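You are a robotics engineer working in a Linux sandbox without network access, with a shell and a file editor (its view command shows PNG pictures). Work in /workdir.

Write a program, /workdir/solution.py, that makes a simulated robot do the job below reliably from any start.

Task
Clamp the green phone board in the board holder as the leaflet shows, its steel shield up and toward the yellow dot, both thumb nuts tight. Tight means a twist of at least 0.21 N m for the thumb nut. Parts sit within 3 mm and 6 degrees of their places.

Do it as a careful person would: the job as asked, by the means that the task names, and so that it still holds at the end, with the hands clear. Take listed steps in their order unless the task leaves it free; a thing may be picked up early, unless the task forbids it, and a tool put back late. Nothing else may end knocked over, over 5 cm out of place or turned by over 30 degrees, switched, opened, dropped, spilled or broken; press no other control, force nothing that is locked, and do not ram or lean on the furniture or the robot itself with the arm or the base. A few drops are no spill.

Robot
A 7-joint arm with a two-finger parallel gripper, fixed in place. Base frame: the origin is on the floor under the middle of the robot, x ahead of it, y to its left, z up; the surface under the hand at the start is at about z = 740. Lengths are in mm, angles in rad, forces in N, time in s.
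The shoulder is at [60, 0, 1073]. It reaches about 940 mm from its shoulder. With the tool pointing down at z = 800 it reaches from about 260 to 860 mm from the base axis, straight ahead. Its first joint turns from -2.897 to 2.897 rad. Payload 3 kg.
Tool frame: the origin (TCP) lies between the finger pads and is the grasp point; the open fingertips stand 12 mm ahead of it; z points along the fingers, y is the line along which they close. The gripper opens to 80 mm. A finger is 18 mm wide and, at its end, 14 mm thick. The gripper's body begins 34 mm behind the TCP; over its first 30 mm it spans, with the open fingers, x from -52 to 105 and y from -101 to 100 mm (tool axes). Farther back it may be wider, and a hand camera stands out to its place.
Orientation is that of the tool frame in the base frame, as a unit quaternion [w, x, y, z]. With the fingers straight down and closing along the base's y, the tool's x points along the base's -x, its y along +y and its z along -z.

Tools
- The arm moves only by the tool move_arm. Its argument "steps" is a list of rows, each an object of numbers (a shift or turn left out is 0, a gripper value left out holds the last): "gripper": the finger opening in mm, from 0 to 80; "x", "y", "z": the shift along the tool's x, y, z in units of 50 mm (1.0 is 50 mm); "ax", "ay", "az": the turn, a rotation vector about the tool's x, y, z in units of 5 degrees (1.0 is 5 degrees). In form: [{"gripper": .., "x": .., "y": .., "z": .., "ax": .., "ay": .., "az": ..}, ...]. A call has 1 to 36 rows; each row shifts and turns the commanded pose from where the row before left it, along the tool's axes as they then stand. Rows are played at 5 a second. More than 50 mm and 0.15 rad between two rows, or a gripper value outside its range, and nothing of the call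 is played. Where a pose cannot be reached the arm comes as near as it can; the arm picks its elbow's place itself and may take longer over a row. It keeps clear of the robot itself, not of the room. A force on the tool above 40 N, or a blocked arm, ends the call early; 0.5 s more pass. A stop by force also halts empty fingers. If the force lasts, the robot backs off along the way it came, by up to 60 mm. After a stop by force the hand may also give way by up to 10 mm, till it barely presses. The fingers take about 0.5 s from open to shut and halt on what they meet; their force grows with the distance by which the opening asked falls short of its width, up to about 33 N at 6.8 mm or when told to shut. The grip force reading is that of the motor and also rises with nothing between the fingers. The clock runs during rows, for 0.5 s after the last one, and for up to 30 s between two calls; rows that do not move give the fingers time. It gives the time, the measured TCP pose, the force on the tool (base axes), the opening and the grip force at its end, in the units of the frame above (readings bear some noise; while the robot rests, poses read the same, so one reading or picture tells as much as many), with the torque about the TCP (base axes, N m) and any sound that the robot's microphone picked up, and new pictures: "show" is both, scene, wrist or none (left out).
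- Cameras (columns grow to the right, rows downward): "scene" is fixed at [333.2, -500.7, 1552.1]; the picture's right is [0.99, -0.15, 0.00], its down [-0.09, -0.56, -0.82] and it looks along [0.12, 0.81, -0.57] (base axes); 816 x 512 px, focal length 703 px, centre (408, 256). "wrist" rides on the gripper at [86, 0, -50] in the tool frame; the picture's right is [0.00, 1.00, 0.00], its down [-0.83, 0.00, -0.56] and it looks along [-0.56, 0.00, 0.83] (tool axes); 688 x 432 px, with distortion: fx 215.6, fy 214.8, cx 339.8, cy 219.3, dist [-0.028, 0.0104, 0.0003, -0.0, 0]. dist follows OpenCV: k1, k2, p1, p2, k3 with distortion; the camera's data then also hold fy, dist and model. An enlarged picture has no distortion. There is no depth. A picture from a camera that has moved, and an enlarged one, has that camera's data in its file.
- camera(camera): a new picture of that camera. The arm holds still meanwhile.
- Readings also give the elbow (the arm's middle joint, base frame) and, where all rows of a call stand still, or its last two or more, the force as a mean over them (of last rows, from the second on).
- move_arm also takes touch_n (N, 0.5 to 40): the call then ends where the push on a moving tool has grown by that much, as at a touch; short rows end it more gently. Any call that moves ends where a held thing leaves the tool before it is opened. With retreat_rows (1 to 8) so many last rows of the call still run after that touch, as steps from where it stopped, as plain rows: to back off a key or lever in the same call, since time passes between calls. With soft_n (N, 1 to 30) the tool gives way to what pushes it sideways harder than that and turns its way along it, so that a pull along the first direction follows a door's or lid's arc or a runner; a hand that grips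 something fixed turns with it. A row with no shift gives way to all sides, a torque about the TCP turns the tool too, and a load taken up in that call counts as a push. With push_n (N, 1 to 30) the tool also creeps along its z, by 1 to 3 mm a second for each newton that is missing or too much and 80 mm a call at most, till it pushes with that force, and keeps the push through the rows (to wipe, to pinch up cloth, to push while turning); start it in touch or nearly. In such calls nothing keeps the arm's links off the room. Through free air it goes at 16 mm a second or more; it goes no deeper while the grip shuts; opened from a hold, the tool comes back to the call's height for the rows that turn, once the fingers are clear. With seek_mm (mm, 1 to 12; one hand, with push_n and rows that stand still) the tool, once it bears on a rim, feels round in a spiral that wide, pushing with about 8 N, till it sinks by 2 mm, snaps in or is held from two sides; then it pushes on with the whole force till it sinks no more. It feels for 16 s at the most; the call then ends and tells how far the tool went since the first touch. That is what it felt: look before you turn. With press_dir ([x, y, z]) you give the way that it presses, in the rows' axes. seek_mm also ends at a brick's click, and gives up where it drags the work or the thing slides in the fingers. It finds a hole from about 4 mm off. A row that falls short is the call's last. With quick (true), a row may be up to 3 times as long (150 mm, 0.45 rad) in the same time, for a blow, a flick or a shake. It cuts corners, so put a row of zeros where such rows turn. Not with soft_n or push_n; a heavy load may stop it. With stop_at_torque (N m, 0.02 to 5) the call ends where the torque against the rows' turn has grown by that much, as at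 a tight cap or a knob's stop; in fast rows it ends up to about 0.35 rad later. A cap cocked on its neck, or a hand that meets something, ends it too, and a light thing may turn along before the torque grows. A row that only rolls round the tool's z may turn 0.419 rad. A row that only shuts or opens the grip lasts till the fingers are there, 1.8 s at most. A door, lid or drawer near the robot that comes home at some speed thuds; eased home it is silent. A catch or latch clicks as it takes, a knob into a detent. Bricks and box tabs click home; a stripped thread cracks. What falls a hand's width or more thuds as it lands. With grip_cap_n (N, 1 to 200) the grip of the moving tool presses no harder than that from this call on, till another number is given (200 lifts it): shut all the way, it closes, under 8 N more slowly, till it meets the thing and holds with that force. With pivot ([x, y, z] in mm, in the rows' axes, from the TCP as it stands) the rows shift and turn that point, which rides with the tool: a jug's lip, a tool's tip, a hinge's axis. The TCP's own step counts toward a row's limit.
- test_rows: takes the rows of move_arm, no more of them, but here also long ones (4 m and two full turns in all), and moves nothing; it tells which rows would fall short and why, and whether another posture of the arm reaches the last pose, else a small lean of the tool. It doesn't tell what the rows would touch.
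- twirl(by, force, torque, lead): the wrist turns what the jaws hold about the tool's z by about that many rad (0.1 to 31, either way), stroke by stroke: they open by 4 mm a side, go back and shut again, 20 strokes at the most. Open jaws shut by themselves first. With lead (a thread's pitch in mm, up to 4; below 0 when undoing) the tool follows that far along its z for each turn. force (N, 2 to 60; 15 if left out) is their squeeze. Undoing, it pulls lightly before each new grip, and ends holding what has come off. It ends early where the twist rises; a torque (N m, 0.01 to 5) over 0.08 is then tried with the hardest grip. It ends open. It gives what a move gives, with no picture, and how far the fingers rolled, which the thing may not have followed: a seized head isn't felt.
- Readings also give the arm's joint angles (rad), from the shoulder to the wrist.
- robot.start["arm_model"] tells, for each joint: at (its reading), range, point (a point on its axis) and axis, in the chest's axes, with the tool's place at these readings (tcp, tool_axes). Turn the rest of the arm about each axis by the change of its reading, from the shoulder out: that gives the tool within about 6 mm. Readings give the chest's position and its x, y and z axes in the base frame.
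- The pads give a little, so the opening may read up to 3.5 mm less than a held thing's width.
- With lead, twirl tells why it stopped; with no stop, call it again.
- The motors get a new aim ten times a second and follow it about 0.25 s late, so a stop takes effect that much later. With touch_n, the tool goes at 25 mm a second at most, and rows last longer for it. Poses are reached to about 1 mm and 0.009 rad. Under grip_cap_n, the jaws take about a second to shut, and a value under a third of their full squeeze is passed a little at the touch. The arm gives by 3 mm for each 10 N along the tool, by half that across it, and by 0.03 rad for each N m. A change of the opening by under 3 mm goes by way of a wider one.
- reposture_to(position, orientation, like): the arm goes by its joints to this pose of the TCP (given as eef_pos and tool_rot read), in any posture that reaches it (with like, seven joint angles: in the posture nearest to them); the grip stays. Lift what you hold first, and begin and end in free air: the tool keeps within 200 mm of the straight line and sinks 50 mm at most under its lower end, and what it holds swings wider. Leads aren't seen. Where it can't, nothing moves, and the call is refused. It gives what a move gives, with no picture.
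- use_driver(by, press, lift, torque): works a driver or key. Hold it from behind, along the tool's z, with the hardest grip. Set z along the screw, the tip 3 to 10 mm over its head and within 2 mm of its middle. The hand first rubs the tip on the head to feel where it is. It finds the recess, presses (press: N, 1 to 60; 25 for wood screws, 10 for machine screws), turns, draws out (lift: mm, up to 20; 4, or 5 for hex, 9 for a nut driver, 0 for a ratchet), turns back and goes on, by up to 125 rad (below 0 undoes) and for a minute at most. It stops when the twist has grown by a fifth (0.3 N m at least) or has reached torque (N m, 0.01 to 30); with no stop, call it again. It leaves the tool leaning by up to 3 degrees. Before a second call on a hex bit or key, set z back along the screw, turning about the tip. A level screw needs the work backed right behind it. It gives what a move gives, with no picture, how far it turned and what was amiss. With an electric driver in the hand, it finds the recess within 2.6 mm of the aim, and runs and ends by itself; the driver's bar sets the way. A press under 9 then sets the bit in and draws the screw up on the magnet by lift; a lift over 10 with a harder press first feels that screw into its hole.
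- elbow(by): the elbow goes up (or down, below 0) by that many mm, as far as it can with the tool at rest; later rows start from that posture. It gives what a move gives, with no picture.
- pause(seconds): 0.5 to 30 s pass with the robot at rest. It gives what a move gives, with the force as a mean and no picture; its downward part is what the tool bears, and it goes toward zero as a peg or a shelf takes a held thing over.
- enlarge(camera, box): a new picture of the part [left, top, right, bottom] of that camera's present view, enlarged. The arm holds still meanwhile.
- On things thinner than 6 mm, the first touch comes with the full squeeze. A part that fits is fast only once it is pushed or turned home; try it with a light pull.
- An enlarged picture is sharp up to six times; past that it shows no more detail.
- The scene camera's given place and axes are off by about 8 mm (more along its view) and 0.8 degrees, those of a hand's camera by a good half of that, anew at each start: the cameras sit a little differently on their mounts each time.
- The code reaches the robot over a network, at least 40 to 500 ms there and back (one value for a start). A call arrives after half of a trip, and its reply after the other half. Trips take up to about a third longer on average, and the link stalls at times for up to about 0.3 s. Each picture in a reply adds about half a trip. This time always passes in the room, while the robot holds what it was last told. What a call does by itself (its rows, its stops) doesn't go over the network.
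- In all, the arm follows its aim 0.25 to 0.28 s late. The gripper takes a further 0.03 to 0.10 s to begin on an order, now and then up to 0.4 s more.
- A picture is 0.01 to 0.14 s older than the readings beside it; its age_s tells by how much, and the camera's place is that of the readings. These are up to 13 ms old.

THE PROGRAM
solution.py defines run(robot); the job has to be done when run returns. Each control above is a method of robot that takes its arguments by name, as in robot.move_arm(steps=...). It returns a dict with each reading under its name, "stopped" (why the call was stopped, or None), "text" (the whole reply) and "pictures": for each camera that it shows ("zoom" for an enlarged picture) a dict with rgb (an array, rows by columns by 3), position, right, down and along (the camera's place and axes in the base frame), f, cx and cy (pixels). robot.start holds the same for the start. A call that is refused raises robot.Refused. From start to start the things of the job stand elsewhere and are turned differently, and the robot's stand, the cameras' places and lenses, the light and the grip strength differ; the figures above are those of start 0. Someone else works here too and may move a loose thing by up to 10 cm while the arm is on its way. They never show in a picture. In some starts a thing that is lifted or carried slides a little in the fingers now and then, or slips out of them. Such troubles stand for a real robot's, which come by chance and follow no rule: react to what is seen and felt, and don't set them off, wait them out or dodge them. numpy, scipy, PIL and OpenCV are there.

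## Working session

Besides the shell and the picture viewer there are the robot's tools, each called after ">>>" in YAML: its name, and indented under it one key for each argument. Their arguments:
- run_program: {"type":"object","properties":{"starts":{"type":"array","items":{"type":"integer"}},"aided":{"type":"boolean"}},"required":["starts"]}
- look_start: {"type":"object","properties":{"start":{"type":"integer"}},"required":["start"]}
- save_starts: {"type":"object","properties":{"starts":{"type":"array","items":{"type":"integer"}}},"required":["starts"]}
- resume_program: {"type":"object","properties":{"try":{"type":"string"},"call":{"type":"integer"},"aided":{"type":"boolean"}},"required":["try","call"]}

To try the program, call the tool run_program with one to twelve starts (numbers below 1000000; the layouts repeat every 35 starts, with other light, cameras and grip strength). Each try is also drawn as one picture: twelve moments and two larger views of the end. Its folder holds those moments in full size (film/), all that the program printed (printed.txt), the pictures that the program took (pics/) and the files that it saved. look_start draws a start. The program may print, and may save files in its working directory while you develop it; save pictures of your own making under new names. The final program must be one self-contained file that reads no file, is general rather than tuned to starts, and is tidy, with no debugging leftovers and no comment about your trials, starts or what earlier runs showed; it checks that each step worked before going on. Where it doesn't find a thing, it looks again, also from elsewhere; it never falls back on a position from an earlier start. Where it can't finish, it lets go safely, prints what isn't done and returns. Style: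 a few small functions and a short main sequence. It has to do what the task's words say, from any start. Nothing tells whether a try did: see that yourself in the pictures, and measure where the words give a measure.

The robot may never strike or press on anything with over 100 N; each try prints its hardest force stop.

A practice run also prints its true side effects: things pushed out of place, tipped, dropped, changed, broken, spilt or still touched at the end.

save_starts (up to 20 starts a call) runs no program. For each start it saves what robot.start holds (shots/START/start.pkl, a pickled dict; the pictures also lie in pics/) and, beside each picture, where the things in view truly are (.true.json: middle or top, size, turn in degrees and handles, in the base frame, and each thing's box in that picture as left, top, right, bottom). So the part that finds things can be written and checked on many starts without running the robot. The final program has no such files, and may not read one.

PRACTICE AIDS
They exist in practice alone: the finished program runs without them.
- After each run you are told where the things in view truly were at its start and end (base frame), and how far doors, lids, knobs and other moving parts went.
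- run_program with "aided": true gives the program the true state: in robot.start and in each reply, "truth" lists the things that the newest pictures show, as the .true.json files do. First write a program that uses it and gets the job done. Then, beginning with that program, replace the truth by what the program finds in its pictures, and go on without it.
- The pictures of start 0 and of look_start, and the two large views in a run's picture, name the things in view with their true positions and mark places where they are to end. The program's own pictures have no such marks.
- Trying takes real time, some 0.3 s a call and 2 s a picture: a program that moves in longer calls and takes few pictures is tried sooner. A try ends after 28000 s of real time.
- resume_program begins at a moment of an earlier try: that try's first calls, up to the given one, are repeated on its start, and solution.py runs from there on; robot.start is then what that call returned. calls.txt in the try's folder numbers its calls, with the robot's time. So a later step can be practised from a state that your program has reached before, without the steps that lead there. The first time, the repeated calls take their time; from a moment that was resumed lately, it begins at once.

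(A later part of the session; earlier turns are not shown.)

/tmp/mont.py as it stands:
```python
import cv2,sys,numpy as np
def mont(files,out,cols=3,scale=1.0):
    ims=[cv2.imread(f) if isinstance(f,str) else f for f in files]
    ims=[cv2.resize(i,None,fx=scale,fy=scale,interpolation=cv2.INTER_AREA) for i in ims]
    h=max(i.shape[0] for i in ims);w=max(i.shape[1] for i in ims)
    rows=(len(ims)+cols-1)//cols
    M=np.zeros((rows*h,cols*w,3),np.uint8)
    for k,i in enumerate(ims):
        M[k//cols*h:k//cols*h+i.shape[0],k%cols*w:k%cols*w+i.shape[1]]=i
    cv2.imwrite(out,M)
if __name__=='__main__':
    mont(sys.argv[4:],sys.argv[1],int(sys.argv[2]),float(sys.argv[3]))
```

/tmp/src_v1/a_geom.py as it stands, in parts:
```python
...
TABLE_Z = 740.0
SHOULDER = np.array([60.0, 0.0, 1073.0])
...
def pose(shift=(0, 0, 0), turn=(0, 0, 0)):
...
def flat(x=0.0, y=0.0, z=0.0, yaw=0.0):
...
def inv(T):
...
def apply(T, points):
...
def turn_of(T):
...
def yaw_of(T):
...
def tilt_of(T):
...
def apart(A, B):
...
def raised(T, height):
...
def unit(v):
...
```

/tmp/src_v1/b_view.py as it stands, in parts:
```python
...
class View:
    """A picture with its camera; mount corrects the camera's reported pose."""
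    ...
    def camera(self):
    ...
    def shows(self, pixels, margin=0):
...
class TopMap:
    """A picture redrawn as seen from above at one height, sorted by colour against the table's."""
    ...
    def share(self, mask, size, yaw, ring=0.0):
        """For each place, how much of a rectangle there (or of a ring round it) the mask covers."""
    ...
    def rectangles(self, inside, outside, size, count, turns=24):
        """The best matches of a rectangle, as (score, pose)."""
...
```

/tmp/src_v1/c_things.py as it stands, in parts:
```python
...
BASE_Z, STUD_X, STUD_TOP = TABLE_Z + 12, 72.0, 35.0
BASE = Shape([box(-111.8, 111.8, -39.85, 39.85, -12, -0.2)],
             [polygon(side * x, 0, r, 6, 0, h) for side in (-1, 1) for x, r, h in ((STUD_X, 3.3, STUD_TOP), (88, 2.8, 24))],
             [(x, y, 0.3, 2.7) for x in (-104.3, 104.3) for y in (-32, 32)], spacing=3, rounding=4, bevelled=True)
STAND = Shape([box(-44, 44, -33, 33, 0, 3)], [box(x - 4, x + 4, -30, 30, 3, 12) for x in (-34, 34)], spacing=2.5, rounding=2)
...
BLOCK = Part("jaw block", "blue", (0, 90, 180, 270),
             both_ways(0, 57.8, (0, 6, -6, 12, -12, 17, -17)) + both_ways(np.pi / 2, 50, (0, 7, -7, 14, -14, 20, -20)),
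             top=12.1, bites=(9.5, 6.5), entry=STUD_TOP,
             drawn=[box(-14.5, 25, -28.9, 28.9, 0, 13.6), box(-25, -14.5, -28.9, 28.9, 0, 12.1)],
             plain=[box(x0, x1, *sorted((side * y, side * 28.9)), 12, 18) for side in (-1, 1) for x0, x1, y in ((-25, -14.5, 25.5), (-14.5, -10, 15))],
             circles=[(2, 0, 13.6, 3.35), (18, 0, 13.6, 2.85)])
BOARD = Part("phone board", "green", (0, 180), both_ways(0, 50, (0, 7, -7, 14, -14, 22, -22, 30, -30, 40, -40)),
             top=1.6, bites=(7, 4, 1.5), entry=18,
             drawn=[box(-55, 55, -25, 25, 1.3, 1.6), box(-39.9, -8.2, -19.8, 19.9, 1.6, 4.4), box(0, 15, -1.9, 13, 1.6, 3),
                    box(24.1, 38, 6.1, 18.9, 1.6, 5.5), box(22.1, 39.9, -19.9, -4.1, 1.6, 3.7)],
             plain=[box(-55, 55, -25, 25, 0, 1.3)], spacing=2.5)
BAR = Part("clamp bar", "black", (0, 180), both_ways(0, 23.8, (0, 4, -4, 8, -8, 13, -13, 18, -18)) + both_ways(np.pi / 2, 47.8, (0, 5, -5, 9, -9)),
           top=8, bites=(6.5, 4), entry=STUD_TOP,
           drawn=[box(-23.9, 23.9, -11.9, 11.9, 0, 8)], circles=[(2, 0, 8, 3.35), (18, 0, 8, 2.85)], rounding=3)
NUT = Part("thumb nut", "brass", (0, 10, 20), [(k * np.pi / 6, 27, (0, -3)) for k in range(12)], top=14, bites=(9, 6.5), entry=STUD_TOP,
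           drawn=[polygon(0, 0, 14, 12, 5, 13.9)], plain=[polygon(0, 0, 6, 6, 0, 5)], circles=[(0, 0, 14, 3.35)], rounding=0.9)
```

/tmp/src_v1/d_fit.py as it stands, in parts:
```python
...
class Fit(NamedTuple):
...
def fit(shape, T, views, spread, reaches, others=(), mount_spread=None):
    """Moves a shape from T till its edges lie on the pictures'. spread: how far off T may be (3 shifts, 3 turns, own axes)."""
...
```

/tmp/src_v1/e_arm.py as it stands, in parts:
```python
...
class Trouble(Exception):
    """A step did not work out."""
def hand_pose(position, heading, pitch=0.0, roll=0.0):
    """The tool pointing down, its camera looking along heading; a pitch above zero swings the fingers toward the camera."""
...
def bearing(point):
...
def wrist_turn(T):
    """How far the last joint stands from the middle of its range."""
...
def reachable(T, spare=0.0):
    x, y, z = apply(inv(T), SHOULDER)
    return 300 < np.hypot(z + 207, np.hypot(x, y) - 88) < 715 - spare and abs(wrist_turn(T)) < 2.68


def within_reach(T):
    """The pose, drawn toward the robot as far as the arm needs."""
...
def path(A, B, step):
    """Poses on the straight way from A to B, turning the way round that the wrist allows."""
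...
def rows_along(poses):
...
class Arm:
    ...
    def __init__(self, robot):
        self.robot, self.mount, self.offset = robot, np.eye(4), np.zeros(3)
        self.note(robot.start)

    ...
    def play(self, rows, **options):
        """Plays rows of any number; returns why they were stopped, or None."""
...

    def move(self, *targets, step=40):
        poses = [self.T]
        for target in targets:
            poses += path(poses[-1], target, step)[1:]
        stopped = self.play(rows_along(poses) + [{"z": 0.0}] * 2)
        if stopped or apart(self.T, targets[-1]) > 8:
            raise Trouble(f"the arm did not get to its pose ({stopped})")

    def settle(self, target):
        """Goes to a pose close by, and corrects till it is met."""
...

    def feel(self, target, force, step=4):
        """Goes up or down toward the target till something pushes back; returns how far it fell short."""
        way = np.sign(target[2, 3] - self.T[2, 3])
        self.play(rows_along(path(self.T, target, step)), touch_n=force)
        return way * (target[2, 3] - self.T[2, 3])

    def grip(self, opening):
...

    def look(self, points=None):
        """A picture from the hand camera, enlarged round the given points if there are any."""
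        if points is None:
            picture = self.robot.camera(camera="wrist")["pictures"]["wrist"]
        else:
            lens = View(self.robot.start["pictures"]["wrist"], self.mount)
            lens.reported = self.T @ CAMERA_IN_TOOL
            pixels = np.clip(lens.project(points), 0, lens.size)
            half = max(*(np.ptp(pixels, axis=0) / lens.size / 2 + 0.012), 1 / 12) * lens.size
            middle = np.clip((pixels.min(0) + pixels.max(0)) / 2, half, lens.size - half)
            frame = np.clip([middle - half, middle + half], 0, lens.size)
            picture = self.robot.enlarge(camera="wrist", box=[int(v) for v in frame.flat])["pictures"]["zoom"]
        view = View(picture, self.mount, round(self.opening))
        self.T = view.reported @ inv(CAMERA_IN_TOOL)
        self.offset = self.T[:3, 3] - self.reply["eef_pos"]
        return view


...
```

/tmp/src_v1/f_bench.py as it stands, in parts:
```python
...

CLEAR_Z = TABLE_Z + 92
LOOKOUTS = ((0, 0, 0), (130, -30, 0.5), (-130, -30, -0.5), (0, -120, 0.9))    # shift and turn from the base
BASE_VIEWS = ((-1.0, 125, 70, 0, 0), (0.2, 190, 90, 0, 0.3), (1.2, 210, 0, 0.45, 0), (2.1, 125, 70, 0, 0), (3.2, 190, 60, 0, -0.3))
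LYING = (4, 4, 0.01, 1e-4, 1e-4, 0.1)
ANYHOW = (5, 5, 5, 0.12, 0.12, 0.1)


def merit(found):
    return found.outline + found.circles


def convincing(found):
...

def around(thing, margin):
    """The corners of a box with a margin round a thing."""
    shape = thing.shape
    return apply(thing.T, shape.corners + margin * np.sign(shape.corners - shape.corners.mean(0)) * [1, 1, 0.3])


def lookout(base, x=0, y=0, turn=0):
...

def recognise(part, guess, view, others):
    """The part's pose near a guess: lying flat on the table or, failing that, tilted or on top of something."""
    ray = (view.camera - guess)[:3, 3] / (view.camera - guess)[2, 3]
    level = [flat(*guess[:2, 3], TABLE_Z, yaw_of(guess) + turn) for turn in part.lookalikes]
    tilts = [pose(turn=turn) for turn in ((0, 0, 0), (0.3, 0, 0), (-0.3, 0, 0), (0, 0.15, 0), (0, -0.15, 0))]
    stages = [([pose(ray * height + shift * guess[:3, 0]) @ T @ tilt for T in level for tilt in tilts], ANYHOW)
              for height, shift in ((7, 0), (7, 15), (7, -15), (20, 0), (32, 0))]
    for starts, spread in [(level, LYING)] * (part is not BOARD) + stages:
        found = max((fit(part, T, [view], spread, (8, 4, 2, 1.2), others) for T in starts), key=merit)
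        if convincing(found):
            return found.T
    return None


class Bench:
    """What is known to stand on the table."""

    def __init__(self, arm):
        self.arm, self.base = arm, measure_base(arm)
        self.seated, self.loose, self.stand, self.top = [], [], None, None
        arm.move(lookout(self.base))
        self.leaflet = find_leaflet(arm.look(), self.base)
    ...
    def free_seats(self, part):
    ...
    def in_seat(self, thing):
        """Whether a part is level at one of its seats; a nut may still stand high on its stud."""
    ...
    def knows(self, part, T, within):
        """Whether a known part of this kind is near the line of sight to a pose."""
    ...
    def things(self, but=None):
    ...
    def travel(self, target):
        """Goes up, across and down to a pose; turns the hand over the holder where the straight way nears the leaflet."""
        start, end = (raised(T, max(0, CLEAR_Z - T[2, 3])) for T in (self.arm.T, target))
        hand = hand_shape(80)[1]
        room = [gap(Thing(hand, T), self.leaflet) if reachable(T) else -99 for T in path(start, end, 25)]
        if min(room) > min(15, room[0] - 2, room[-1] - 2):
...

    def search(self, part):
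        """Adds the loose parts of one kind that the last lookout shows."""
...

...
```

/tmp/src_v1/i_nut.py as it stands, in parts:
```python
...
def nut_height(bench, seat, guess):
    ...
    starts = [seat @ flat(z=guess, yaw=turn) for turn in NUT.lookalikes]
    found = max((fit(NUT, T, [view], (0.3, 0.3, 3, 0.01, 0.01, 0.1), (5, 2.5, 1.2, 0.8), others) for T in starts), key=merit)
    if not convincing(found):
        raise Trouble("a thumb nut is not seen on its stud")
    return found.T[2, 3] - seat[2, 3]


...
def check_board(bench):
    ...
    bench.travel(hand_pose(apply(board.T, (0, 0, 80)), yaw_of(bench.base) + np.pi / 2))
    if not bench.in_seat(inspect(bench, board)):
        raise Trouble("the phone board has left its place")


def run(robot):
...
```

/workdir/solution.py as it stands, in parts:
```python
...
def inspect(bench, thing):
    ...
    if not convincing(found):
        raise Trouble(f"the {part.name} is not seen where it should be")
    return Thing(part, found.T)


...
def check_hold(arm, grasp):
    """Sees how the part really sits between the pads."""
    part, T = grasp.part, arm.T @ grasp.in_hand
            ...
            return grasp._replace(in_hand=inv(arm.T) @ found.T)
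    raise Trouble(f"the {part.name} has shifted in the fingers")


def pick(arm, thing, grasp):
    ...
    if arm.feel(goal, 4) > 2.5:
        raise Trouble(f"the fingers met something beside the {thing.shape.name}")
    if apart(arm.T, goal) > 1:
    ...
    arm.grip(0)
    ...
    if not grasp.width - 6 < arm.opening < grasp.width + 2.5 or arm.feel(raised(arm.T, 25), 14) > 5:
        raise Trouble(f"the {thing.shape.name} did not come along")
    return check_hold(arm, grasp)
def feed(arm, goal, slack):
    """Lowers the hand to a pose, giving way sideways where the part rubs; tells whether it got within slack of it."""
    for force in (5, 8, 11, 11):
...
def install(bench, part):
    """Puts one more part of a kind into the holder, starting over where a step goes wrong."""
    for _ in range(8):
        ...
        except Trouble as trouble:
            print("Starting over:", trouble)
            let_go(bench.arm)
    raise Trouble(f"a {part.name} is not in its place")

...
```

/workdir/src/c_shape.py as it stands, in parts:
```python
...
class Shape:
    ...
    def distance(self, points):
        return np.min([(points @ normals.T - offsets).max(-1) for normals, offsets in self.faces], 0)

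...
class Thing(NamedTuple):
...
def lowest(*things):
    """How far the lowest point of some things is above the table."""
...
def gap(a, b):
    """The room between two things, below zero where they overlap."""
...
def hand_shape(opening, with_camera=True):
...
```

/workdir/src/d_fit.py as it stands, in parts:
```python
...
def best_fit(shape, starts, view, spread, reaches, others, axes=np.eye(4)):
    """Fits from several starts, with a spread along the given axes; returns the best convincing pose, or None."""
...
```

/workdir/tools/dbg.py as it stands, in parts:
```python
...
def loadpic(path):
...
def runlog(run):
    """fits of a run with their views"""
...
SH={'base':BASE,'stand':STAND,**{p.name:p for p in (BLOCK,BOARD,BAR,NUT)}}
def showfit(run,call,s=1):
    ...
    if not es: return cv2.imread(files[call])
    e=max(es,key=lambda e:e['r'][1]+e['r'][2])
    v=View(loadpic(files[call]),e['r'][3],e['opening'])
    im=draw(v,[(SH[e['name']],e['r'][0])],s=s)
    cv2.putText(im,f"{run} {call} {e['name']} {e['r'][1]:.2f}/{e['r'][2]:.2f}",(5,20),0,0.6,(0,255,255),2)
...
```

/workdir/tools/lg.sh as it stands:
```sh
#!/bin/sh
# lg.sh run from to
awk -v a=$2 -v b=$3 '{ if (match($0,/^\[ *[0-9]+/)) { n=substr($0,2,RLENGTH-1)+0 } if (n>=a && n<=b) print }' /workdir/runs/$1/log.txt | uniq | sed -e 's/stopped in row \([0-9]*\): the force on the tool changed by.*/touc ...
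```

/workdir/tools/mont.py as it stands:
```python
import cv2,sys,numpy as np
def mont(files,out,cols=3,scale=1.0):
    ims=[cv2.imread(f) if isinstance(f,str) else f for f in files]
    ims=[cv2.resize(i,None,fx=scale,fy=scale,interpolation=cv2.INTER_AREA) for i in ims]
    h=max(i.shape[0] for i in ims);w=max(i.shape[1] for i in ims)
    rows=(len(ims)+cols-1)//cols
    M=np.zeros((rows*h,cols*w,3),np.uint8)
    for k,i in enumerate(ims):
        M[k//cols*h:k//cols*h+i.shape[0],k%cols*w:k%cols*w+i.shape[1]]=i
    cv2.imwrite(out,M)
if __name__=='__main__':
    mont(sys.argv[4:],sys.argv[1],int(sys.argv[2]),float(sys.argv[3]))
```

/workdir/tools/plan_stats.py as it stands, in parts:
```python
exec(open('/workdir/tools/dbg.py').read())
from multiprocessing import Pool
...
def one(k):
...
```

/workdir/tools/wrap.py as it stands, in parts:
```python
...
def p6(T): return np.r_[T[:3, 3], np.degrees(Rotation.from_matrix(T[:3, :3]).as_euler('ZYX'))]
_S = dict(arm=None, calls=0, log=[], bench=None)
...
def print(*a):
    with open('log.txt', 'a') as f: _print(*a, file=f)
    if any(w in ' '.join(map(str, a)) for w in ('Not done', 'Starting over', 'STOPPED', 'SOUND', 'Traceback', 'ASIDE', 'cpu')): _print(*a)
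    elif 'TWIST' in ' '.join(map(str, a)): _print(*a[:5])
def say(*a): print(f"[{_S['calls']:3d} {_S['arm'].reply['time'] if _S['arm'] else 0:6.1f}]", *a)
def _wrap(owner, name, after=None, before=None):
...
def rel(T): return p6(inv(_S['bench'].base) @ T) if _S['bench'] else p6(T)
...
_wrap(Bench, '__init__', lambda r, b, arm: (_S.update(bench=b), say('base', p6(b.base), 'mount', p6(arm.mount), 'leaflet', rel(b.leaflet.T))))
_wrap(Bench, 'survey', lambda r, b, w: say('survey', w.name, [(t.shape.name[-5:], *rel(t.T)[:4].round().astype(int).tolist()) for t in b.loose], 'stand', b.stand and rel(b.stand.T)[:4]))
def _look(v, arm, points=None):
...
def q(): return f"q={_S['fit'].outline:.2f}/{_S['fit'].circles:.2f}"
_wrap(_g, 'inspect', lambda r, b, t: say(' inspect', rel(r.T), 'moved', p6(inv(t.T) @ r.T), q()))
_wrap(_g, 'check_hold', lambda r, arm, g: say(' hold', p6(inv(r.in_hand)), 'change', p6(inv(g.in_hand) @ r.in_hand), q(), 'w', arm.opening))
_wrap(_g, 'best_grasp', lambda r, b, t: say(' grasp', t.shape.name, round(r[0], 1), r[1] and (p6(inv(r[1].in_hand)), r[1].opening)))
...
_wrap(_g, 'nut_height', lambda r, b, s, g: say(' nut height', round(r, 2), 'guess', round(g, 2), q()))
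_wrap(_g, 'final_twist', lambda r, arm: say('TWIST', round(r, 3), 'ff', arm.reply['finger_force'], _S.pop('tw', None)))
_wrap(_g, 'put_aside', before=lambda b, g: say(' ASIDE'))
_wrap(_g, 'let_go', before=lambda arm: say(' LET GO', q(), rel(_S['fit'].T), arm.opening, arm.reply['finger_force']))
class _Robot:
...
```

```bash
cd /workdir && python - <<'E'
def sub(f,a,b,n=1):
    s=open(f).read();assert s.count(a)>=1,(f,a);open(f,'w').write(s.replace(a,b) if n==0 else s.replace(a,b,n))
f='src/e_arm.py'
sub(f,'''    x, y, z = apply(inv(T), SHOULDER)
    return 300 < np.hypot(z + 207, np.hypot(x, y) - 88) < 715 - spare and abs(wrist_turn(T)) < 2.68
''','''    x, y, z = apply(inv(T), SHOULDER)
    outward = T[:2, 2] @ unit(T[:2, 3] - SHOULDER[:2])
    return 300 < np.hypot(z + 207, np.hypot(x, y) - 88) < 715 - spare and abs(wrist_turn(T)) < 2.68 and abs(outward) < 0.65
''')
sub(f,'''self.robot, self.mount, self.offset = robot, np.eye(4), np.zeros(3)
''','''self.robot, self.mount, self.offset, self.held = robot, np.eye(4), np.zeros(3), None
''')
sub(f,'''            poses += path(poses[-1], target, step)[1:]
        stopped = self.play(rows_along(poses) + [{"z": 0.0}] * 2)
''','''            poses += path(poses[-1], target, 40)[1:] + [target]
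        stopped = self.play(rows_along(poses + poses[-1:]))
''')
sub(f,'def move(self, *targets, step=40):','def move(self, *targets):')
sub(f,'def feel(self, target, force, step=4):','def feel(self, target, force):')
sub(f,'path(self.T, target, step)), touch_n','path(self.T, target, 4)), touch_n')
sub(f,'''    def look(self, points=None):''','''    def clear(self, T):
        """The pose, raised till the hand and what it holds pass over everything on the holder."""
        load = [Thing(self.held.part, T @ self.held.in_hand)] if self.held else []
        return raised(T, max(0, 64 - lowest(Thing(hand_shape(80), T), *load)))

    def look(self, points=None):''')
f='src/f_bench.py'
s=open(f).read()
a=s.index('def merit(found)');b=s.index('def around(')
s=s[:a]+s[b:]
s=s.replace('CLEAR_Z = TABLE_Z + 92\n','')
s=s.replace('''LYING = (4, 4, 0.01, 1e-4, 1e-4, 0.1)
ANYHOW = (5, 5, 5, 0.12, 0.12, 0.1)
''','''LYING = (4, 4, 0.01, 1e-4, 1e-4, 0.1), (8, 4, 2, 1)     # spreads and reaches of a fit
ANYHOW = (5, 5, 5, 0.12, 0.12, 0.1), (8, 4, 2, 1.2)
NEARBY = (3, 3, 3, 0.06, 0.06, 0.06), (6, 3, 1.5, 0.8)
SNUG = (1.5, 1.5, 1.5, 0.03, 0.03, 0.04), (3, 1.5, 0.8)
''')
a=s.index('def recognise(');b=s.index('class Bench')
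s=s[:a]+'''def laid(part, guess, eye, turns, yaws, height=0):
    """A part in each of some turns, resting at a height over the table on the line of sight to a guess."""
    ray, poses = (eye - guess[:3, 3]) / (eye[2] - guess[2, 3]), []
    for turn, yaw in itertools.product(turns, yaws):
        T = flat(*guess[:3, 3], yaw_of(guess) + yaw) @ pose(turn=turn) @ pose(-part.middle)
        poses.append(pose(ray * (height - lowest(Thing(part, T)))) @ T)
    return poses


def recognise(part, guess, view, others, seats, on_side):
    """The part's pose near a guess: in a seat, lying on the table, or else tilted or on top of something."""
    eye, level = view.camera[:3, 3], [(0, 0, 0), *part.flips]
    stages = [([T for T in seats if apart(T, guess) < 35], SNUG)]
    stages += [(laid(part, guess, eye, level, part.lookalikes), LYING)] * (part is not BOARD)
    for height, shift in ((0, 0), (12, 0), (0, 15), (0, -15), (12, 15), (12, -15), (25, 0)):
        tilts = [*level, (0.3, 0, 0), (-0.3, 0, 0), (0, 0.15, 0), (0, -0.15, 0)]
        stages.append((laid(part, guess @ flat(shift), eye, tilts, part.lookalikes, height), ANYHOW))
    if on_side:
        stages = [(laid(part, guess, eye, part.sides, np.radians(range(0, 360, 15))), LYING)]
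    poses = (best_fit(part, starts, view, *search, others) for starts, search in stages)
    return next((T for T in poses if T is not None), None)


'''+s[b:]
s=s.replace('''        start, end = (raised(T, max(0, CLEAR_Z - T[2, 3])) for T in (self.arm.T, target))
        hand = hand_shape(80)[1]
        room = [gap(Thing(hand, T), self.leaflet) if''','''        start, end = self.arm.clear(self.arm.T), self.arm.clear(target)
        room = [gap(Thing(hand_shape(80), T), self.leaflet) if''')
a=s.index('    def search(self, part)')
s=s[:a]+'''    def search(self, part, on_side):
        """Adds the loose parts of one kind that the last lookout shows."""
        mask, seats = self.top.masks[part.colour], self.free_seats(part)
        missing = len(seats)
        for score, guess in self.top.rectangles(mask, 1 - mask, part.size[:2], 6, 1 if part is NUT else 24):
            if missing and score > (0.2 if on_side else 0.45) and not self.knows(part, guess, 0.75 * part.size[1]):
                T = recognise(part, guess, self.arm.look(around(Thing(part, guess), 25)), self.things(), seats, on_side)
                if T is not None and not self.knows(part, T, 12):
                    self.loose.append(Thing(part, T))
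                    missing -= 1

    def search_stand(self):
        """The stand on which the board lies, and which it may hide for the most part."""
        black = self.top.masks["black"]
        for _, guess in self.top.rectangles(np.maximum(black, 0.6 * self.top.masks["green"]), 1 - black, STAND.size[:2], 3):
            view = self.arm.look(around(Thing(STAND, guess), 25))
            starts = [flat(*guess[:2, 3], TABLE_Z, yaw_of(guess)) @ flat(x, y) for x in (-12, 0, 12) for y in (-12, 0, 12)]
            found = max((fit(STAND, T, [view], *LYING, self.things()) for T in starts), key=lambda found: found.evidence)
            if found.outline > 0.5:
                return Thing(STAND, found.T)
        return None

    def survey(self, wanted, first):
        """Finds the loose parts afresh, from one lookout after another till the wanted kind is among them."""
        for on_side, shift in itertools.product((False, True), np.roll(LOOKOUTS, -first, 0)):
            self.travel(lookout(self.base, *shift))
            self.arm.grip(80)
            self.top, self.loose = TopMap(self.arm.look(), apply(self.base, (0, -40, 0)), 450, TABLE_Z + 10, 2), []
            before_leaflet = apply(inv(self.leaflet.T), self.top.points)[..., 1] < 0
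            self.top.masks = {name: mask * before_leaflet for name, mask in self.top.masks.items()}
            for part in self.seats:
                self.search(part, False)
            if on_side:
                self.search(wanted, True)
            self.stand = self.stand or self.search_stand()
            if any(thing.shape is wanted for thing in self.loose):
                return
        raise Trouble(f"no loose {wanted.name} is to be seen")


'''
open(f,'w').write(s)
E
cat > src/g_plan.py <<'E'
# ---------------------------------------------------------------- choosing grasps and places

PITCHES = (0, 0.15, -0.15, 0.23, 0.3, -0.3, 0.38, 0.46, 0.54, 0.62, 0.9, 1.1, 1.25)
TWISTS = (0.25, -0.25, 0.5, -0.5, 0.75, -0.75)
DETOUR = 60     # the cost of putting a part down on the way, to take it anew


class Grasp(NamedTuple):
    part: Part
    in_hand: np.ndarray
    width: float
    opening: float
    twist: float        # by how much the closing fingers turn the part

    def hand_at(self, T):
        return T @ inv(self.in_hand)

    def hand_for(self, thing):
        return self.hand_at(thing.T @ flat(yaw=self.twist))


def grasps(thing):
    """All ways to take a thing that keep the hand above the table, as (cost, grasp), the plainest first."""
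    part, found = thing.shape, []
    for hold in (hold for hold in part.holds if tilt_of(thing.T @ hold.frame) < 0.7):
        ways = [(place, 0) for place in hold.places] + [(0, twist) for twist in TWISTS if part is BAR and hold.width < 30]
        for (place, twist), pitch, bite, spare in itertools.product(ways, PITCHES, hold.bites, (12, 5)):
            opening = round((hold.width + 19 * np.sin(abs(twist))) / np.cos(twist) + spare)
            T = thing.T @ hold.frame @ hand_pose((place, 0, 12 * np.cos(pitch) + 9 * np.sin(abs(pitch)) - bite), 0, pitch)
            lift = max(0, 0.1 - lowest(Thing(hand_shape(opening), T)))
            if bite - lift > 0.7 * min(hold.bites):
                cost = (15 + 80 / bite) * abs(pitch) + 0.5 * abs(place) + 2 * (hold.bites[0] - bite + lift) + 0.5 * (12 - spare)
                found.append((cost + 40 * abs(twist) ** 0.5, Grasp(part, inv(raised(T, lift)) @ thing.T, hold.width, opening, twist)))
    return sorted(found, key=lambda option: option[0])


def crowding(things, T, opening):
    """The cost of bringing the hand down to a pose: it grows as the room shrinks, and is endless where it cannot be done."""
    hand = Thing(hand_shape(opening), T)
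    if not (reachable(T) and reachable(raised(T, 60))) or lowest(hand) < -2:
        return np.inf
    room = min(gap(hand, thing) for thing in things)
    return np.inf if room < 0.4 else 0.4 * max(0, 5 - room) ** 2 + 0.3 * abs(wrist_turn(T))


def best_place(things, grasp, places):
    """Of places given as (cost, pose), the one where the held part is best put: (cost, pose)."""
    options = [(cost + crowding(things, grasp.hand_at(T), round(grasp.width + 6)), T) for cost, T in places]
    return min(options, key=lambda option: option[0], default=(np.inf, None))


def open_seats(bench, part):
    return [(0, T @ flat(yaw=k * np.pi / 3)) for T in bench.free_seats(part) for k in range(6 if part is NUT else 1)]


def set_down(grasp):
    """The held part on the table, as near upright as the hand's pitch can bring it: (what is still amiss, pose)."""
    options = []
    for pitch in np.arange(-0.4, 1.45, 0.05):
        hand = Thing(hand_shape(grasp.opening), hand_pose((0, 0, 0), 0, pitch))
        load = Thing(grasp.part, hand.T @ grasp.in_hand)
        options.append((tilt_of(load.T) + 0.1 * (lowest(load) - lowest(load, hand)), raised(load.T, -lowest(load, hand))))
    return min(options, key=lambda option: option[0])


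def spare_places(bench, grasp):
    """Where a part can wait for a better grasp: the board's stand, and bare spots of the table in easy reach."""
    top, middle, rest = bench.top, apply(bench.base, (0, -120, 0)), set_down(grasp)[1]
    bare = top.share(top.masks["table"], 2 * [grasp.part.size.max() + 60], 0)[::12, ::12] > 0.98
    spots = sorted(top.points[::12, ::12][bare], key=lambda point: np.linalg.norm(point - middle))[:8]
    yaw = yaw_of(bench.free_seats(grasp.part)[0]) - yaw_of(rest)
    places = [(10 + 3 * abs(turn), flat(*spot[:2], 0, yaw + turn) @ rest) for spot in spots for turn in np.radians(range(-180, 180, 45))]
    if grasp.part is BOARD and bench.stand:
        places += [(0, bench.stand.T @ flat(z=12, yaw=turn)) for turn in (0, np.pi)]
    return places


def best_grasp(bench, thing):
    """The grasp that suits both the thing's place and a seat, or else brings it nearest to that: (cost, grasp)."""
    others, best = bench.things(but=thing), (np.inf, None)
    for cost, grasp in grasps(thing):
        if cost < best[0]:
            onward = best_place(others, grasp, open_seats(bench, thing.shape))[0]
            cost += onward if onward < DETOUR else DETOUR * (1 + 2 * set_down(grasp)[0])
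        if cost < best[0] and gap(Thing(hand_shape(grasp.opening), grasp.hand_for(thing)), thing) > -1.6:
            best = min(best, (cost + crowding(others, grasp.hand_for(thing), grasp.opening), grasp), key=lambda option: option[0])
    return best


E
cat > src/h_hand.py <<'E'
# ---------------------------------------------------------------- handling parts

def inspect(bench, thing, snug=False):
    """The thing as a close look shows it, with the hand above it."""
    part, view, others = thing.shape, bench.arm.look(around(thing, 12)), bench.things(but=thing)
    stages = [([T for T in bench.free_seats(part) if apart(T, thing.T) < 6] + [thing.T] * snug, SNUG)]
    if tilt_of(thing.T) < 0.03 and abs(lowest(thing)) < 1.5:
        stages.append(([flat(*thing.T[:2, 3], TABLE_Z, yaw_of(thing.T))], LYING))
    for starts, search in stages + [([thing.T], NEARBY)]:
        T = best_fit(part, starts, view, *search, others)
        if T is not None:
            return Thing(part, T)
    raise Trouble(f"the {part.name} is not seen where it should be")


def approach(bench, part, attempt):
    """Brings the hand above a loose part of a kind, one that lies on the holder or else the easiest: (thing, grasp)."""
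    arm = bench.arm
    bench.survey(part, attempt)
    found = [thing for thing in bench.loose if thing.shape is part]
    thing = min(found, key=lambda thing: best_grasp(bench, thing)[0] - 20 * lowest(thing))
    bench.loose = [other for other in bench.loose if other is not thing]
    for _ in range(3):
        grasp = best_grasp(bench, thing)[1]
        above = raised(grasp.hand_for(thing), 55) if grasp else within_reach(hand_pose(thing.T[:3, 3] + (0, 0, 90), bearing(thing.T[:3, 3]) + 2))
        if apart(arm.T, above) < 15 and np.linalg.norm(turn_of(inv(arm.T) @ above)) < 0.2:
            break
        bench.travel(above)
        thing = inspect(bench, thing)
    return thing, grasp


def check_hold(arm):
    """Sees how the part really sits between the pads."""
    part, in_hand = arm.held.part, arm.held.in_hand
    view = arm.look(around(Thing(part, arm.T @ in_hand), 15))
    for shifts, leans in (((0,), (0,)), ((-7, 0, 7), (-0.2, 0, 0.2))):
        starts = [arm.T @ pose((x, 0, z), (0, lean, 0)) @ in_hand for x in shifts for z in shifts for lean in leans]
        T = best_fit(part, starts, view, (4, 1, 4, 0.05, 0.1, 0.05), NEARBY[1], [], arm.T)
        if T is not None:
            arm.held = arm.held._replace(in_hand=inv(arm.T) @ T)
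            return arm.held
    raise Trouble(f"the {part.name} has shifted in the fingers")


def pick(arm, thing, grasp):
    if grasp is None:
        raise Trouble(f"the hand cannot get at the {thing.shape.name}")
    goal = grasp.hand_for(thing)
    arm.grip(grasp.opening)
    arm.settle(raised(goal, 22))
    if arm.feel(goal, 4) > 2.5:
        raise Trouble(f"the fingers met something beside the {thing.shape.name}")
    if apart(arm.T, goal) > 0.8:
        arm.move(goal)
    arm.grip(0)
    grasp = grasp._replace(in_hand=inv(arm.T) @ goal @ grasp.in_hand)
    if not grasp.width - 6 < arm.opening < grasp.width + 2.5 or arm.feel(raised(arm.T, 25), 14) > 5 or arm.reply["stopped"]:
        raise Trouble(f"the {thing.shape.name} did not come along")
    arm.held = grasp
    check_hold(arm)


def feed(arm, goal, slack):
    """Lowers the hand to a pose, giving way sideways where the part rubs; tells whether it got within slack of it."""
    for force in (5, 8, 11, 11):
        short = arm.feel(raised(goal, -1.5), force) - 1.5
        if short < slack - 2 or not arm.reply["stopped"]:
            break
        goal = flat(*np.clip(0.15 * np.array(arm.reply["force"][:2]), -1, 1)) @ goal
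    return short < slack


def release(arm):
    """Opens the fingers a little and lifts them off."""
    arm.held = None
    arm.grip(min(80, round(arm.opening + 6.5)))
    arm.move(raised(arm.T, 40))


def let_go(arm):
    """Lowers whatever the fingers hold till it rests, and lifts the hand clear."""
    if arm.opening > 5 and arm.reply["finger_force"] > 10:
        arm.feel(raised(arm.T, -lowest(Thing(hand_shape(round(arm.opening)), arm.T))), 2.5)
        release(arm)
    arm.held = None
    arm.move(arm.clear(arm.T))


def put_aside(bench):
    """Empties the hand, if it can where the part is easy to take anew."""
    arm, grasp = bench.arm, bench.arm.held
    try:
        if grasp and arm.opening > 5:
            cost, place = best_place(bench.things(), grasp, spare_places(bench, grasp))
            if cost < np.inf:
                bench.travel(grasp.hand_at(raised(place, 20)))
    finally:
        let_go(arm)


def put_in(bench):
    """Lines the held part up over a free seat and feeds it down; returns it as it is then seen."""
    arm, grasp, part = bench.arm, bench.arm.held, bench.arm.held.part
    for _ in range(4):
        cost, seat = best_place(bench.things(), grasp, open_seats(bench, part))
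        if cost == np.inf:
            break
        over = raised(seat, BASE_Z + part.entry + 2 - seat[2, 3])
        bench.travel(grasp.hand_at(raised(over, 14)))
        grasp = check_hold(arm)
        if best_place(bench.things(), grasp, [(0, seat)])[0] < np.inf:
            arm.settle(grasp.hand_at(over))
            if feed(arm, grasp.hand_at(seat), 11.5 if part is NUT else 3):
                thing = Thing(part, arm.T @ grasp.in_hand)
                release(arm)
                return inspect(bench, thing, snug=True)
    raise Trouble(f"the {part.name} has to be taken anew")


def install(bench, part):
    """Puts one more part of a kind into the holder, starting over where a step goes wrong."""
    for attempt in range(10):
        try:
            put_aside(bench)
            thing, grasp = approach(bench, part, attempt // 2)
            if not bench.in_seat(thing):
                pick(bench.arm, thing, grasp)
                thing = put_in(bench)
            if bench.in_seat(thing):
                bench.seated.append(thing)
                return thing
        except Trouble as trouble:
            print("Starting over:", trouble)
    raise Trouble(f"a {part.name} is not in its place")


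E
python - <<'E'
def sub(f,a,b,n=1):
    s=open(f).read();assert s.count(a)>=1,(f,a);open(f,'w').write(s.replace(a,b) if n==0 else s.replace(a,b,n))
f='/workdir/src/i_nut.py'
sub(f,'''    found = max((fit(NUT, T, [view], (0.3, 0.3, 3, 0.01, 0.01, 0.1), (5, 2.5, 1.2, 0.8), others) for T in starts), key=merit)
    if not convincing(found):
''','''    T = best_fit(NUT, starts, view, (0.3, 0.3, 3, 0.01, 0.01, 0.1), (5, 2.5, 1.2, 0.8), others)
    if T is None:
''')
sub(f,'return found.T[2, 3] - seat[2, 3]','return T[2, 3] - seat[2, 3]')
sub(f,'inspect(bench, board)','inspect(bench, board, snug=True)')
f='/workdir/tools/wrap.py'
sub(f,"lambda r, b, w: say('survey', w.name, [(t.shape.name[-5:], *rel(t.T)[:4].round().astype(int).tolist())","lambda r, b, w, n: say('survey', w.name, [(t.shape.name[-5:], *rel(t.T)[:6 if tilt_of(t.T) > .05 else 4].round().astype(int).tolist())")
sub(f,"'inspect', lambda r, b, t: say(","'inspect', lambda r, b, t, snug=0: say(")
sub(f,"_wrap(_g, 'check_hold', lambda r, arm, g: say(' hold', p6(inv(r.in_hand)), 'change', p6(inv(g.in_hand) @ r.in_hand), q(), 'w', arm.opening))",
"_wrap(_g, 'check_hold', lambda r, arm: say(' hold', p6(inv(r.in_hand)), 'change', p6(inv(_S['g'].in_hand) @ r.in_hand), q(), 'w', arm.opening), lambda arm: _S.update(g=arm.held))")
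sub(f,"_wrap(_g, 'put_aside', before=lambda b, g: say(' ASIDE'))","_wrap(_g, 'spare_places', before=lambda b, g: say(' ASIDE', p6(set_down(g)[1])[3:]))")
sub(f,"_wrap(_g, 'let_go', before=lambda arm: say(' LET GO', q(), rel(_S['fit'].T), arm.opening, arm.reply['finger_force']))",
"_wrap(_g, 'let_go', before=lambda arm: arm.reply['finger_force'] > 10 and say(' LET GO', q(), rel(_S['fit'].T), arm.opening, arm.reply['finger_force'], rel(arm.T)))\n"
"def _best(r, *a, **k):\n    for e in _S['log'][::-1]:\n        if e['r'][0] is r: _S['fit'] = Fit(*e['r']); break\n_wrap(_g, 'best_fit', _best)")
sub(f,"'Starting over', ","'Starting over', ")
f='/workdir/tools/dbg.py'
sub(f,"key=lambda e:e['r'][1]+e['r'][2])","key=lambda e:e['r'][3] if len(e['r'])==5 else e['r'][1]+e['r'][2])")
sub(f,"e['r'][3],e['opening'])\n    im","e['r'][-1],e['opening'])\n    im")
E
grep -n "hand_shape(.*)\[" src/*.py; grep -n "CLEAR_Z\|merit\|convincing" src/*.py; tools/build.sh dev; python tools/plan_stats.py 360
```

```text
src/d_fit.py:104:    """Fits from several starts, with a spread along the given axes; returns the best convincing pose, or None."""
1092 solution.py
Still running in the background as job /tmp/bash_jobs.1000/0870ee9b8aaf (pid 3986).
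```

```bash
cd /workdir && kill -- -$(cat /tmp/bash_jobs.1000/0870ee9b8aaf/pid); cat > /tmp/prof.py <<'E'
import sys;sys.argv=['x','0']
__name__='m'
exec(open('/workdir/tools/plan_stats.py').read())
import cProfile
for k in range(20,32): r=one(k);print(r[0],round(r[1],1),round(r[2]),round(r[4],1))
cProfile.run('[one(k) for k in range(20,26)]',sort='cumtime')
E
timeout 500 python /tmp/prof.py | head -40 | cut -c1-140
```

```text
clamp bar 7.2 484 0.9
clamp bar 10.8 670 1.9
clamp bar 23.2 839 6.9
clamp bar 7.1 618 0.7
clamp bar 11.5 754 2.3
clamp bar 17.7 847 4.9
clamp bar 6.9 780 0.6
clamp bar 6.6 738 0.6
clamp bar 7.1 628 0.5
clamp bar 13.1 821 1.9
clamp bar 24.8 872 4.4
clamp bar 7.1 629 0.5
         4843389 function calls (4831209 primitive calls) in 18.210 seconds

   Ordered by: cumulative time

   ncalls  tottime  percall  cumtime  percall filename:lineno(function)
        1    0.000    0.000   18.213   18.213 {built-in method builtins.exec}
        1    0.000    0.000   18.213   18.213 <string>:1(<module>)
        6    0.001    0.000   18.213    3.036 <string>:26(one)
        6    0.027    0.004   18.203    3.034 lib:795(best_grasp)
112086/99906    0.110    0.000   14.079    0.000 {built-in method builtins.min}
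     3273    0.031    0.000   13.517    0.004 lib:754(crowding)
     1360    0.016    0.000   13.411    0.010 lib:763(best_place)
    16273    0.199    0.000   13.065    0.001 lib:224(gap)
    18284    0.018    0.000   12.866    0.001 lib:759(<genexpr>)
    25466    2.897    0.000   11.478    0.000 lib:201(distance)
   428794    8.527    0.000    8.527    0.000 {method 'reduce' of 'numpy.ufunc' objects}
   223735    0.134    0.000    8.190    0.000 {method 'max' of 'numpy.ndarray' objects}
   223735    0.075    0.000    8.057    0.000 _methods.py:41(_amax)
      645    0.183    0.000    3.141    0.005 lib:773(set_down)
   174221    1.437    0.000    1.912    0.000 lib:15(pose)
    33849    0.231    0.000    1.636    0.000 lib:419(hand_pose)
    84191    0.072    0.000    1.250    0.000 lib:219(lowest)
   186107    1.153    0.000    1.191    0.000 lib:30(apply)
   216112    0.174    0.000    1.106    0.000 lib:221(<genexpr>)
        6    0.163    0.027    1.015    0.169 lib:739(grasps)
    47177    0.060    0.000    1.003    0.000 lib:26(inv)
    72668    0.043    0.000    0.945    0.000 lib:22(flat)
    47177    0.434    0.000    0.934    0.000 _linalg.py:557(inv)Exception ignored on flushing sys.stdout:
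BrokenPipeError: [Errno 32] Broken pipe
```

```bash
cd /workdir && python - <<'E'
def sub(f,a,b,n=1):
    s=open(f).read();assert s.count(a)>=1,(f,a);open(f,'w').write(s.replace(a,b) if n==0 else s.replace(a,b,n))
sub('src/c_shape.py','(points @ normals.T - offsets).max(-1) for','(normals @ points.T - offsets[:, None]).max(0) for')
sub('src/g_plan.py','''        if cost < best[0]:
            onward = best_place(others, grasp, open_seats(bench, thing.shape))[0]
            cost += onward if onward < DETOUR else DETOUR * (1 + 2 * set_down(grasp)[0])
        if cost < best[0] and gap(Thing(hand_shape(grasp.opening), grasp.hand_for(thing)), thing) > -1.6:
            best = min(best, (cost + crowding(others, grasp.hand_for(thing), grasp.opening), grasp), key=lambda option: option[0])
''','''        if cost < best[0]:
            cost += crowding(others, grasp.hand_for(thing), grasp.opening)
        if cost < best[0] and gap(Thing(hand_shape(grasp.opening), grasp.hand_for(thing)), thing) > -1.6:
            onward = best_place(others, grasp, open_seats(bench, thing.shape))[0]
            cost += onward if onward < DETOUR else DETOUR * (1 + 2 * set_down(grasp)[0])
            best = (cost, grasp) if cost < best[0] else best
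''')
E
export OMP_NUM_THREADS=1 OPENBLAS_NUM_THREADS=1; timeout 500 python /tmp/prof.py 2>&1| head -14 | cut -c1-140; time timeout 450 python tools/plan_stats.py 360
```

```text
clamp bar 7.2 484 0.5
clamp bar 10.8 670 0.7
clamp bar 23.2 839 1.0
clamp bar 7.1 618 0.8
clamp bar 11.5 754 1.1
clamp bar 17.7 847 0.5
clamp bar 6.9 780 0.9
clamp bar 6.6 738 0.7
clamp bar 7.1 628 0.9
clamp bar 13.1 821 0.5
clamp bar 24.8 872 0.5
clamp bar 7.1 629 0.9
         1547509 function calls (1544623 primitive calls) in 3.613 seconds

jaw block 100 inf 0 detour 0 tmax 0.4827151298522949
clamp bar 180 inf 4 detour 0 tmax 1.6677038669586182
thumb nut 80 inf 0 detour 0 tmax 0.516516923904419
clamp bar 843 [-153.28   57.45  165.35]
clamp bar 871 [-103.89   94.81  -45.86]
clamp bar 880 [ 289.82   77.53 -164.18]
clamp bar 884 [-54.5  114.22  37.72]
real	0m57.354s
user	1m43.596s
sys	0m0.114s
```

```bash
cd /workdir && cat > tools/reco.py <<'E'
exec(open('/workdir/tools/dbg.py').read())
from multiprocessing import Pool
def cases(run):
    files,log=runlog(run)
    base=[e for e in log if e['name']=='base'][-1]['r'][0]
    seen=set();last={}
    for e in log:
        if tuple(e['reaches'])[:1]==(8,) and e['name'] not in('stand','base') and e['call'] not in seen:
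            seen.add(e['call'])
            key=(e['name'],*np.round(e['T'][:2,3]/25))
            last[key]=last.get(key,0)+1
            if last[key]>2: continue
            old=[x for x in log if x['call']==e['call']]
            ok=[x for x in old if min(x['r'][1:3])>.58]
            yield run,files[e['call']],base,e,(max(ok,key=lambda x:x['r'][1]+x['r'][2])['r'][0] if ok else None)
def one(c):
    run,f,base,e,old=c
    part=SH[e['name']];v=View(loadpic(f),e['r'][-1],e['opening'])
    g=flat(*e['T'][:2,3],TABLE_Z+10,yaw_of(e['T']))
    ends=[base,base@flat(yaw=np.pi)];blocks=[x@flat(70) for x in ends]
    others=[Thing(BASE,base)]+[Thing(BLOCK,T) for T in blocks if part is BAR]
    seats=[x@flat(70,0,13.7) for x in ends] if part is BAR else []
    t0=time.time();T=recognise(part,g,v,others,seats,False)
    r=lambda T:None if T is None else p6(inv(base)@T).round().astype(int).tolist()
    same=(T is None)==(old is None) and (T is None or apart(T,old)<2.5 and abs(tilt_of(T)-tilt_of(old))<.05)
    return same,f"{run} {e['call']} {e['name']} old {r(old)} new {r(T)} {time.time()-t0:.1f}s"
if __name__=='__main__':
    C=[c for r in sys.argv[1:] for c in cases(r)]
    with Pool(2) as P:R=P.map(one,C)
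    print(len(R),'cases')
    for s,t in R:
        if not s: print(t)
E
export OMP_NUM_THREADS=1 OPENBLAS_NUM_THREADS=1; time timeout 550 python tools/reco.py $(cd runs; ls -d 012_*)
```

```text
241 cases
012_start2 179 clamp bar old [-79, -7, -8, 4, 7, 0] new None 1.4s
012_start2 189 clamp bar old [-79, 1, -6, 3, 9, -1] new None 1.2s
012_start2 199 clamp bar old [-79, -8, -9, 4, 8, 0] new None 1.2s
012_start2 219 clamp bar old [-79, -1, -7, 4, -1, 1] new None 1.3s
012_start3 75 jaw block old [-97, 100, -7, -40, 8, 0] new [-96, 100, 4, -40, 7, 180] 0.6s
012_start3 122 jaw block old [-136, -98, -10, -180, 8, 0] new [-138, -98, 4, -180, 7, 180] 0.5s
012_start3 161 jaw block old [-70, -4, -12, -90, 0, 0] new [-70, 0, 3, -180, 5, 1] 9.7s
012_start3 171 jaw block old [-71, -4, -12, -90, 0, 0] new [-71, 0, 17, -180, 4, -179] 1.6s
012_start3 191 jaw block old [-71, 0, -12, -90, 0, 0] new None 9.6s
012_start6 134 clamp bar old [-76, 5, -7, -180, -10, 0] new [-70, 0, 14, -180, 0, -1] 0.0s
012_start6 161 clamp bar old [76, 6, -6, 0, -9, 0] new [70, 0, 14, 0, 0, 1] 0.0s
012_start6 162 clamp bar old [-76, 5, -7, 0, 10, 0] new [-70, 0, 14, -180, 0, 0] 0.0s
012_start6 169 clamp bar old [77, 4, -6, 0, -10, 0] new [71, 0, 13, 0, 0, 0] 0.0s
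012_start6 177 clamp bar old [76, 6, -6, 180, 9, 0] new [70, 0, 14, 0, 0, 0] 0.0s
012_start7 124 clamp bar old [42, -146, -8, 91, 3, -22] new None 2.9s
012_start7 125 clamp bar old [100, -8, -5, 92, 7, 1] new None 2.2s
012_start7 158 clamp bar old [42, -159, -9, -88, -3, 22] new None 2.9s
012_start7 160 clamp bar old [106, -9, -6, -90, -1, 26] new None 2.2s
012_start7 166 clamp bar old [-101, -9, -5, -89, 6, 0] new None 2.3s
012_start7 208 phone board old None new [37, -66, -7, 179, -1, 180] 0.9s
012_start7 209 phone board old None new [8, -37, 5, -91, 0, 180] 1.3s
012_start7 217 phone board old None new [39, -67, -6, -1, 0, 178] 1.7s
012_start7 226 phone board old None new [37, -67, -7, 179, -1, 180] 0.6s
012_start7 265 phone board old None new [36, -67, -5, -1, 2, -179] 0.8s
012_start7 304 phone board old None new [36, -67, -6, 179, -2, 179] 0.8s
real	1m57.840s
user	3m24.392s
sys	0m0.979s
```

```bash
cd /workdir && tools/lg.sh 012_start2 143 180 150 | grep -vE "grasp|settle"; python - <<'E'
exec(open('/workdir/tools/dbg.py').read())
files,log=runlog('012_start2');f3,_=runlog('012_start3')
ims=[cv2.imread(files[179]),cv2.imread(files[189]),cv2.imread(f3[75]),cv2.imread(f3[171])]
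ims=[cv2.resize(i,(600,377)) for i in ims]
cv2.imwrite('view/a.png',np.vstack([np.hstack(ims[:2]),np.hstack(ims[2:])]))
E
```

```text
[148 217.2] survey clamp bar [('p bar', 101, -156, -12, 115), ('b nut', 164, -24, -12, 52), ('b nut', -5, -61, -12, 58)] stand [ -5.93 -147.62 -12 -17
[150 224.8] inspect [ 100.02 -156.05 -12 114.92 -0 0 ] moved [ 0.31 0.97 0 -0.01 -0 -0 ] q=0.97/0.98
[156 234.7] feel 4 off [ 0.14 0.26 -0.27] F [0.2, 0.0, -0.2] [0.01, 0.05, -0.04] None
[158 237.9] feel 14 off [ 0.4 -0.7 -0.1] F [-0.7, 0.0, -0.3] [-0.01, 0.0, -0.01] None
[159 237.9] hold [ 0.11 -0.1 12.98 179.84 0.06 -179.9 ] change [ 0.02 0.15 0.06 -0.08 0.16 0.16] q=0.95/0.98 w 23.7
[161 241.6] hold [ 0.1 -0.12 13.02 179.83 -0.02 179.89] change [ 0.03 -0.02 -0.04 0.01 -0.08 -0.2 ] q=0.95/0.99 w 23.7
[166 248.9] feel 5 off [ 0.05 -0.13 3.03] F [-1.3, -0.8, 5.2] [-0.01, -0.02, -0.05] None
[167 249.7] feel 8 off [0.44 0.09 3.03] F [-1.2, -1.3, 9.9] [-0.1, -0.1, -0.03] None
[168 250.6] feel 11 off [0.62 0.28 3.03] F [-0.3, -2.0, 13.1] [-0.21, -0.08, -0.02] None
[169 251.4] feel 11 off [0.67 0.68 2.93] F [-1.6, -2.1, 17.3] [-0.24, -0.05, 0.01] None
Starting over: the arm did not get to its pose (None)
[170 253.3] LET GO q=0.95/0.99 [ -70.64 1.38 51.83 -179.82 0.02 -0.41] 23.3 44.0
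[171 254.4] feel 2.5 off [-0.7 0 50.75] F [0.5, -0.8, -0.4] [0.02, -0.03, 0.02] touch 3
```

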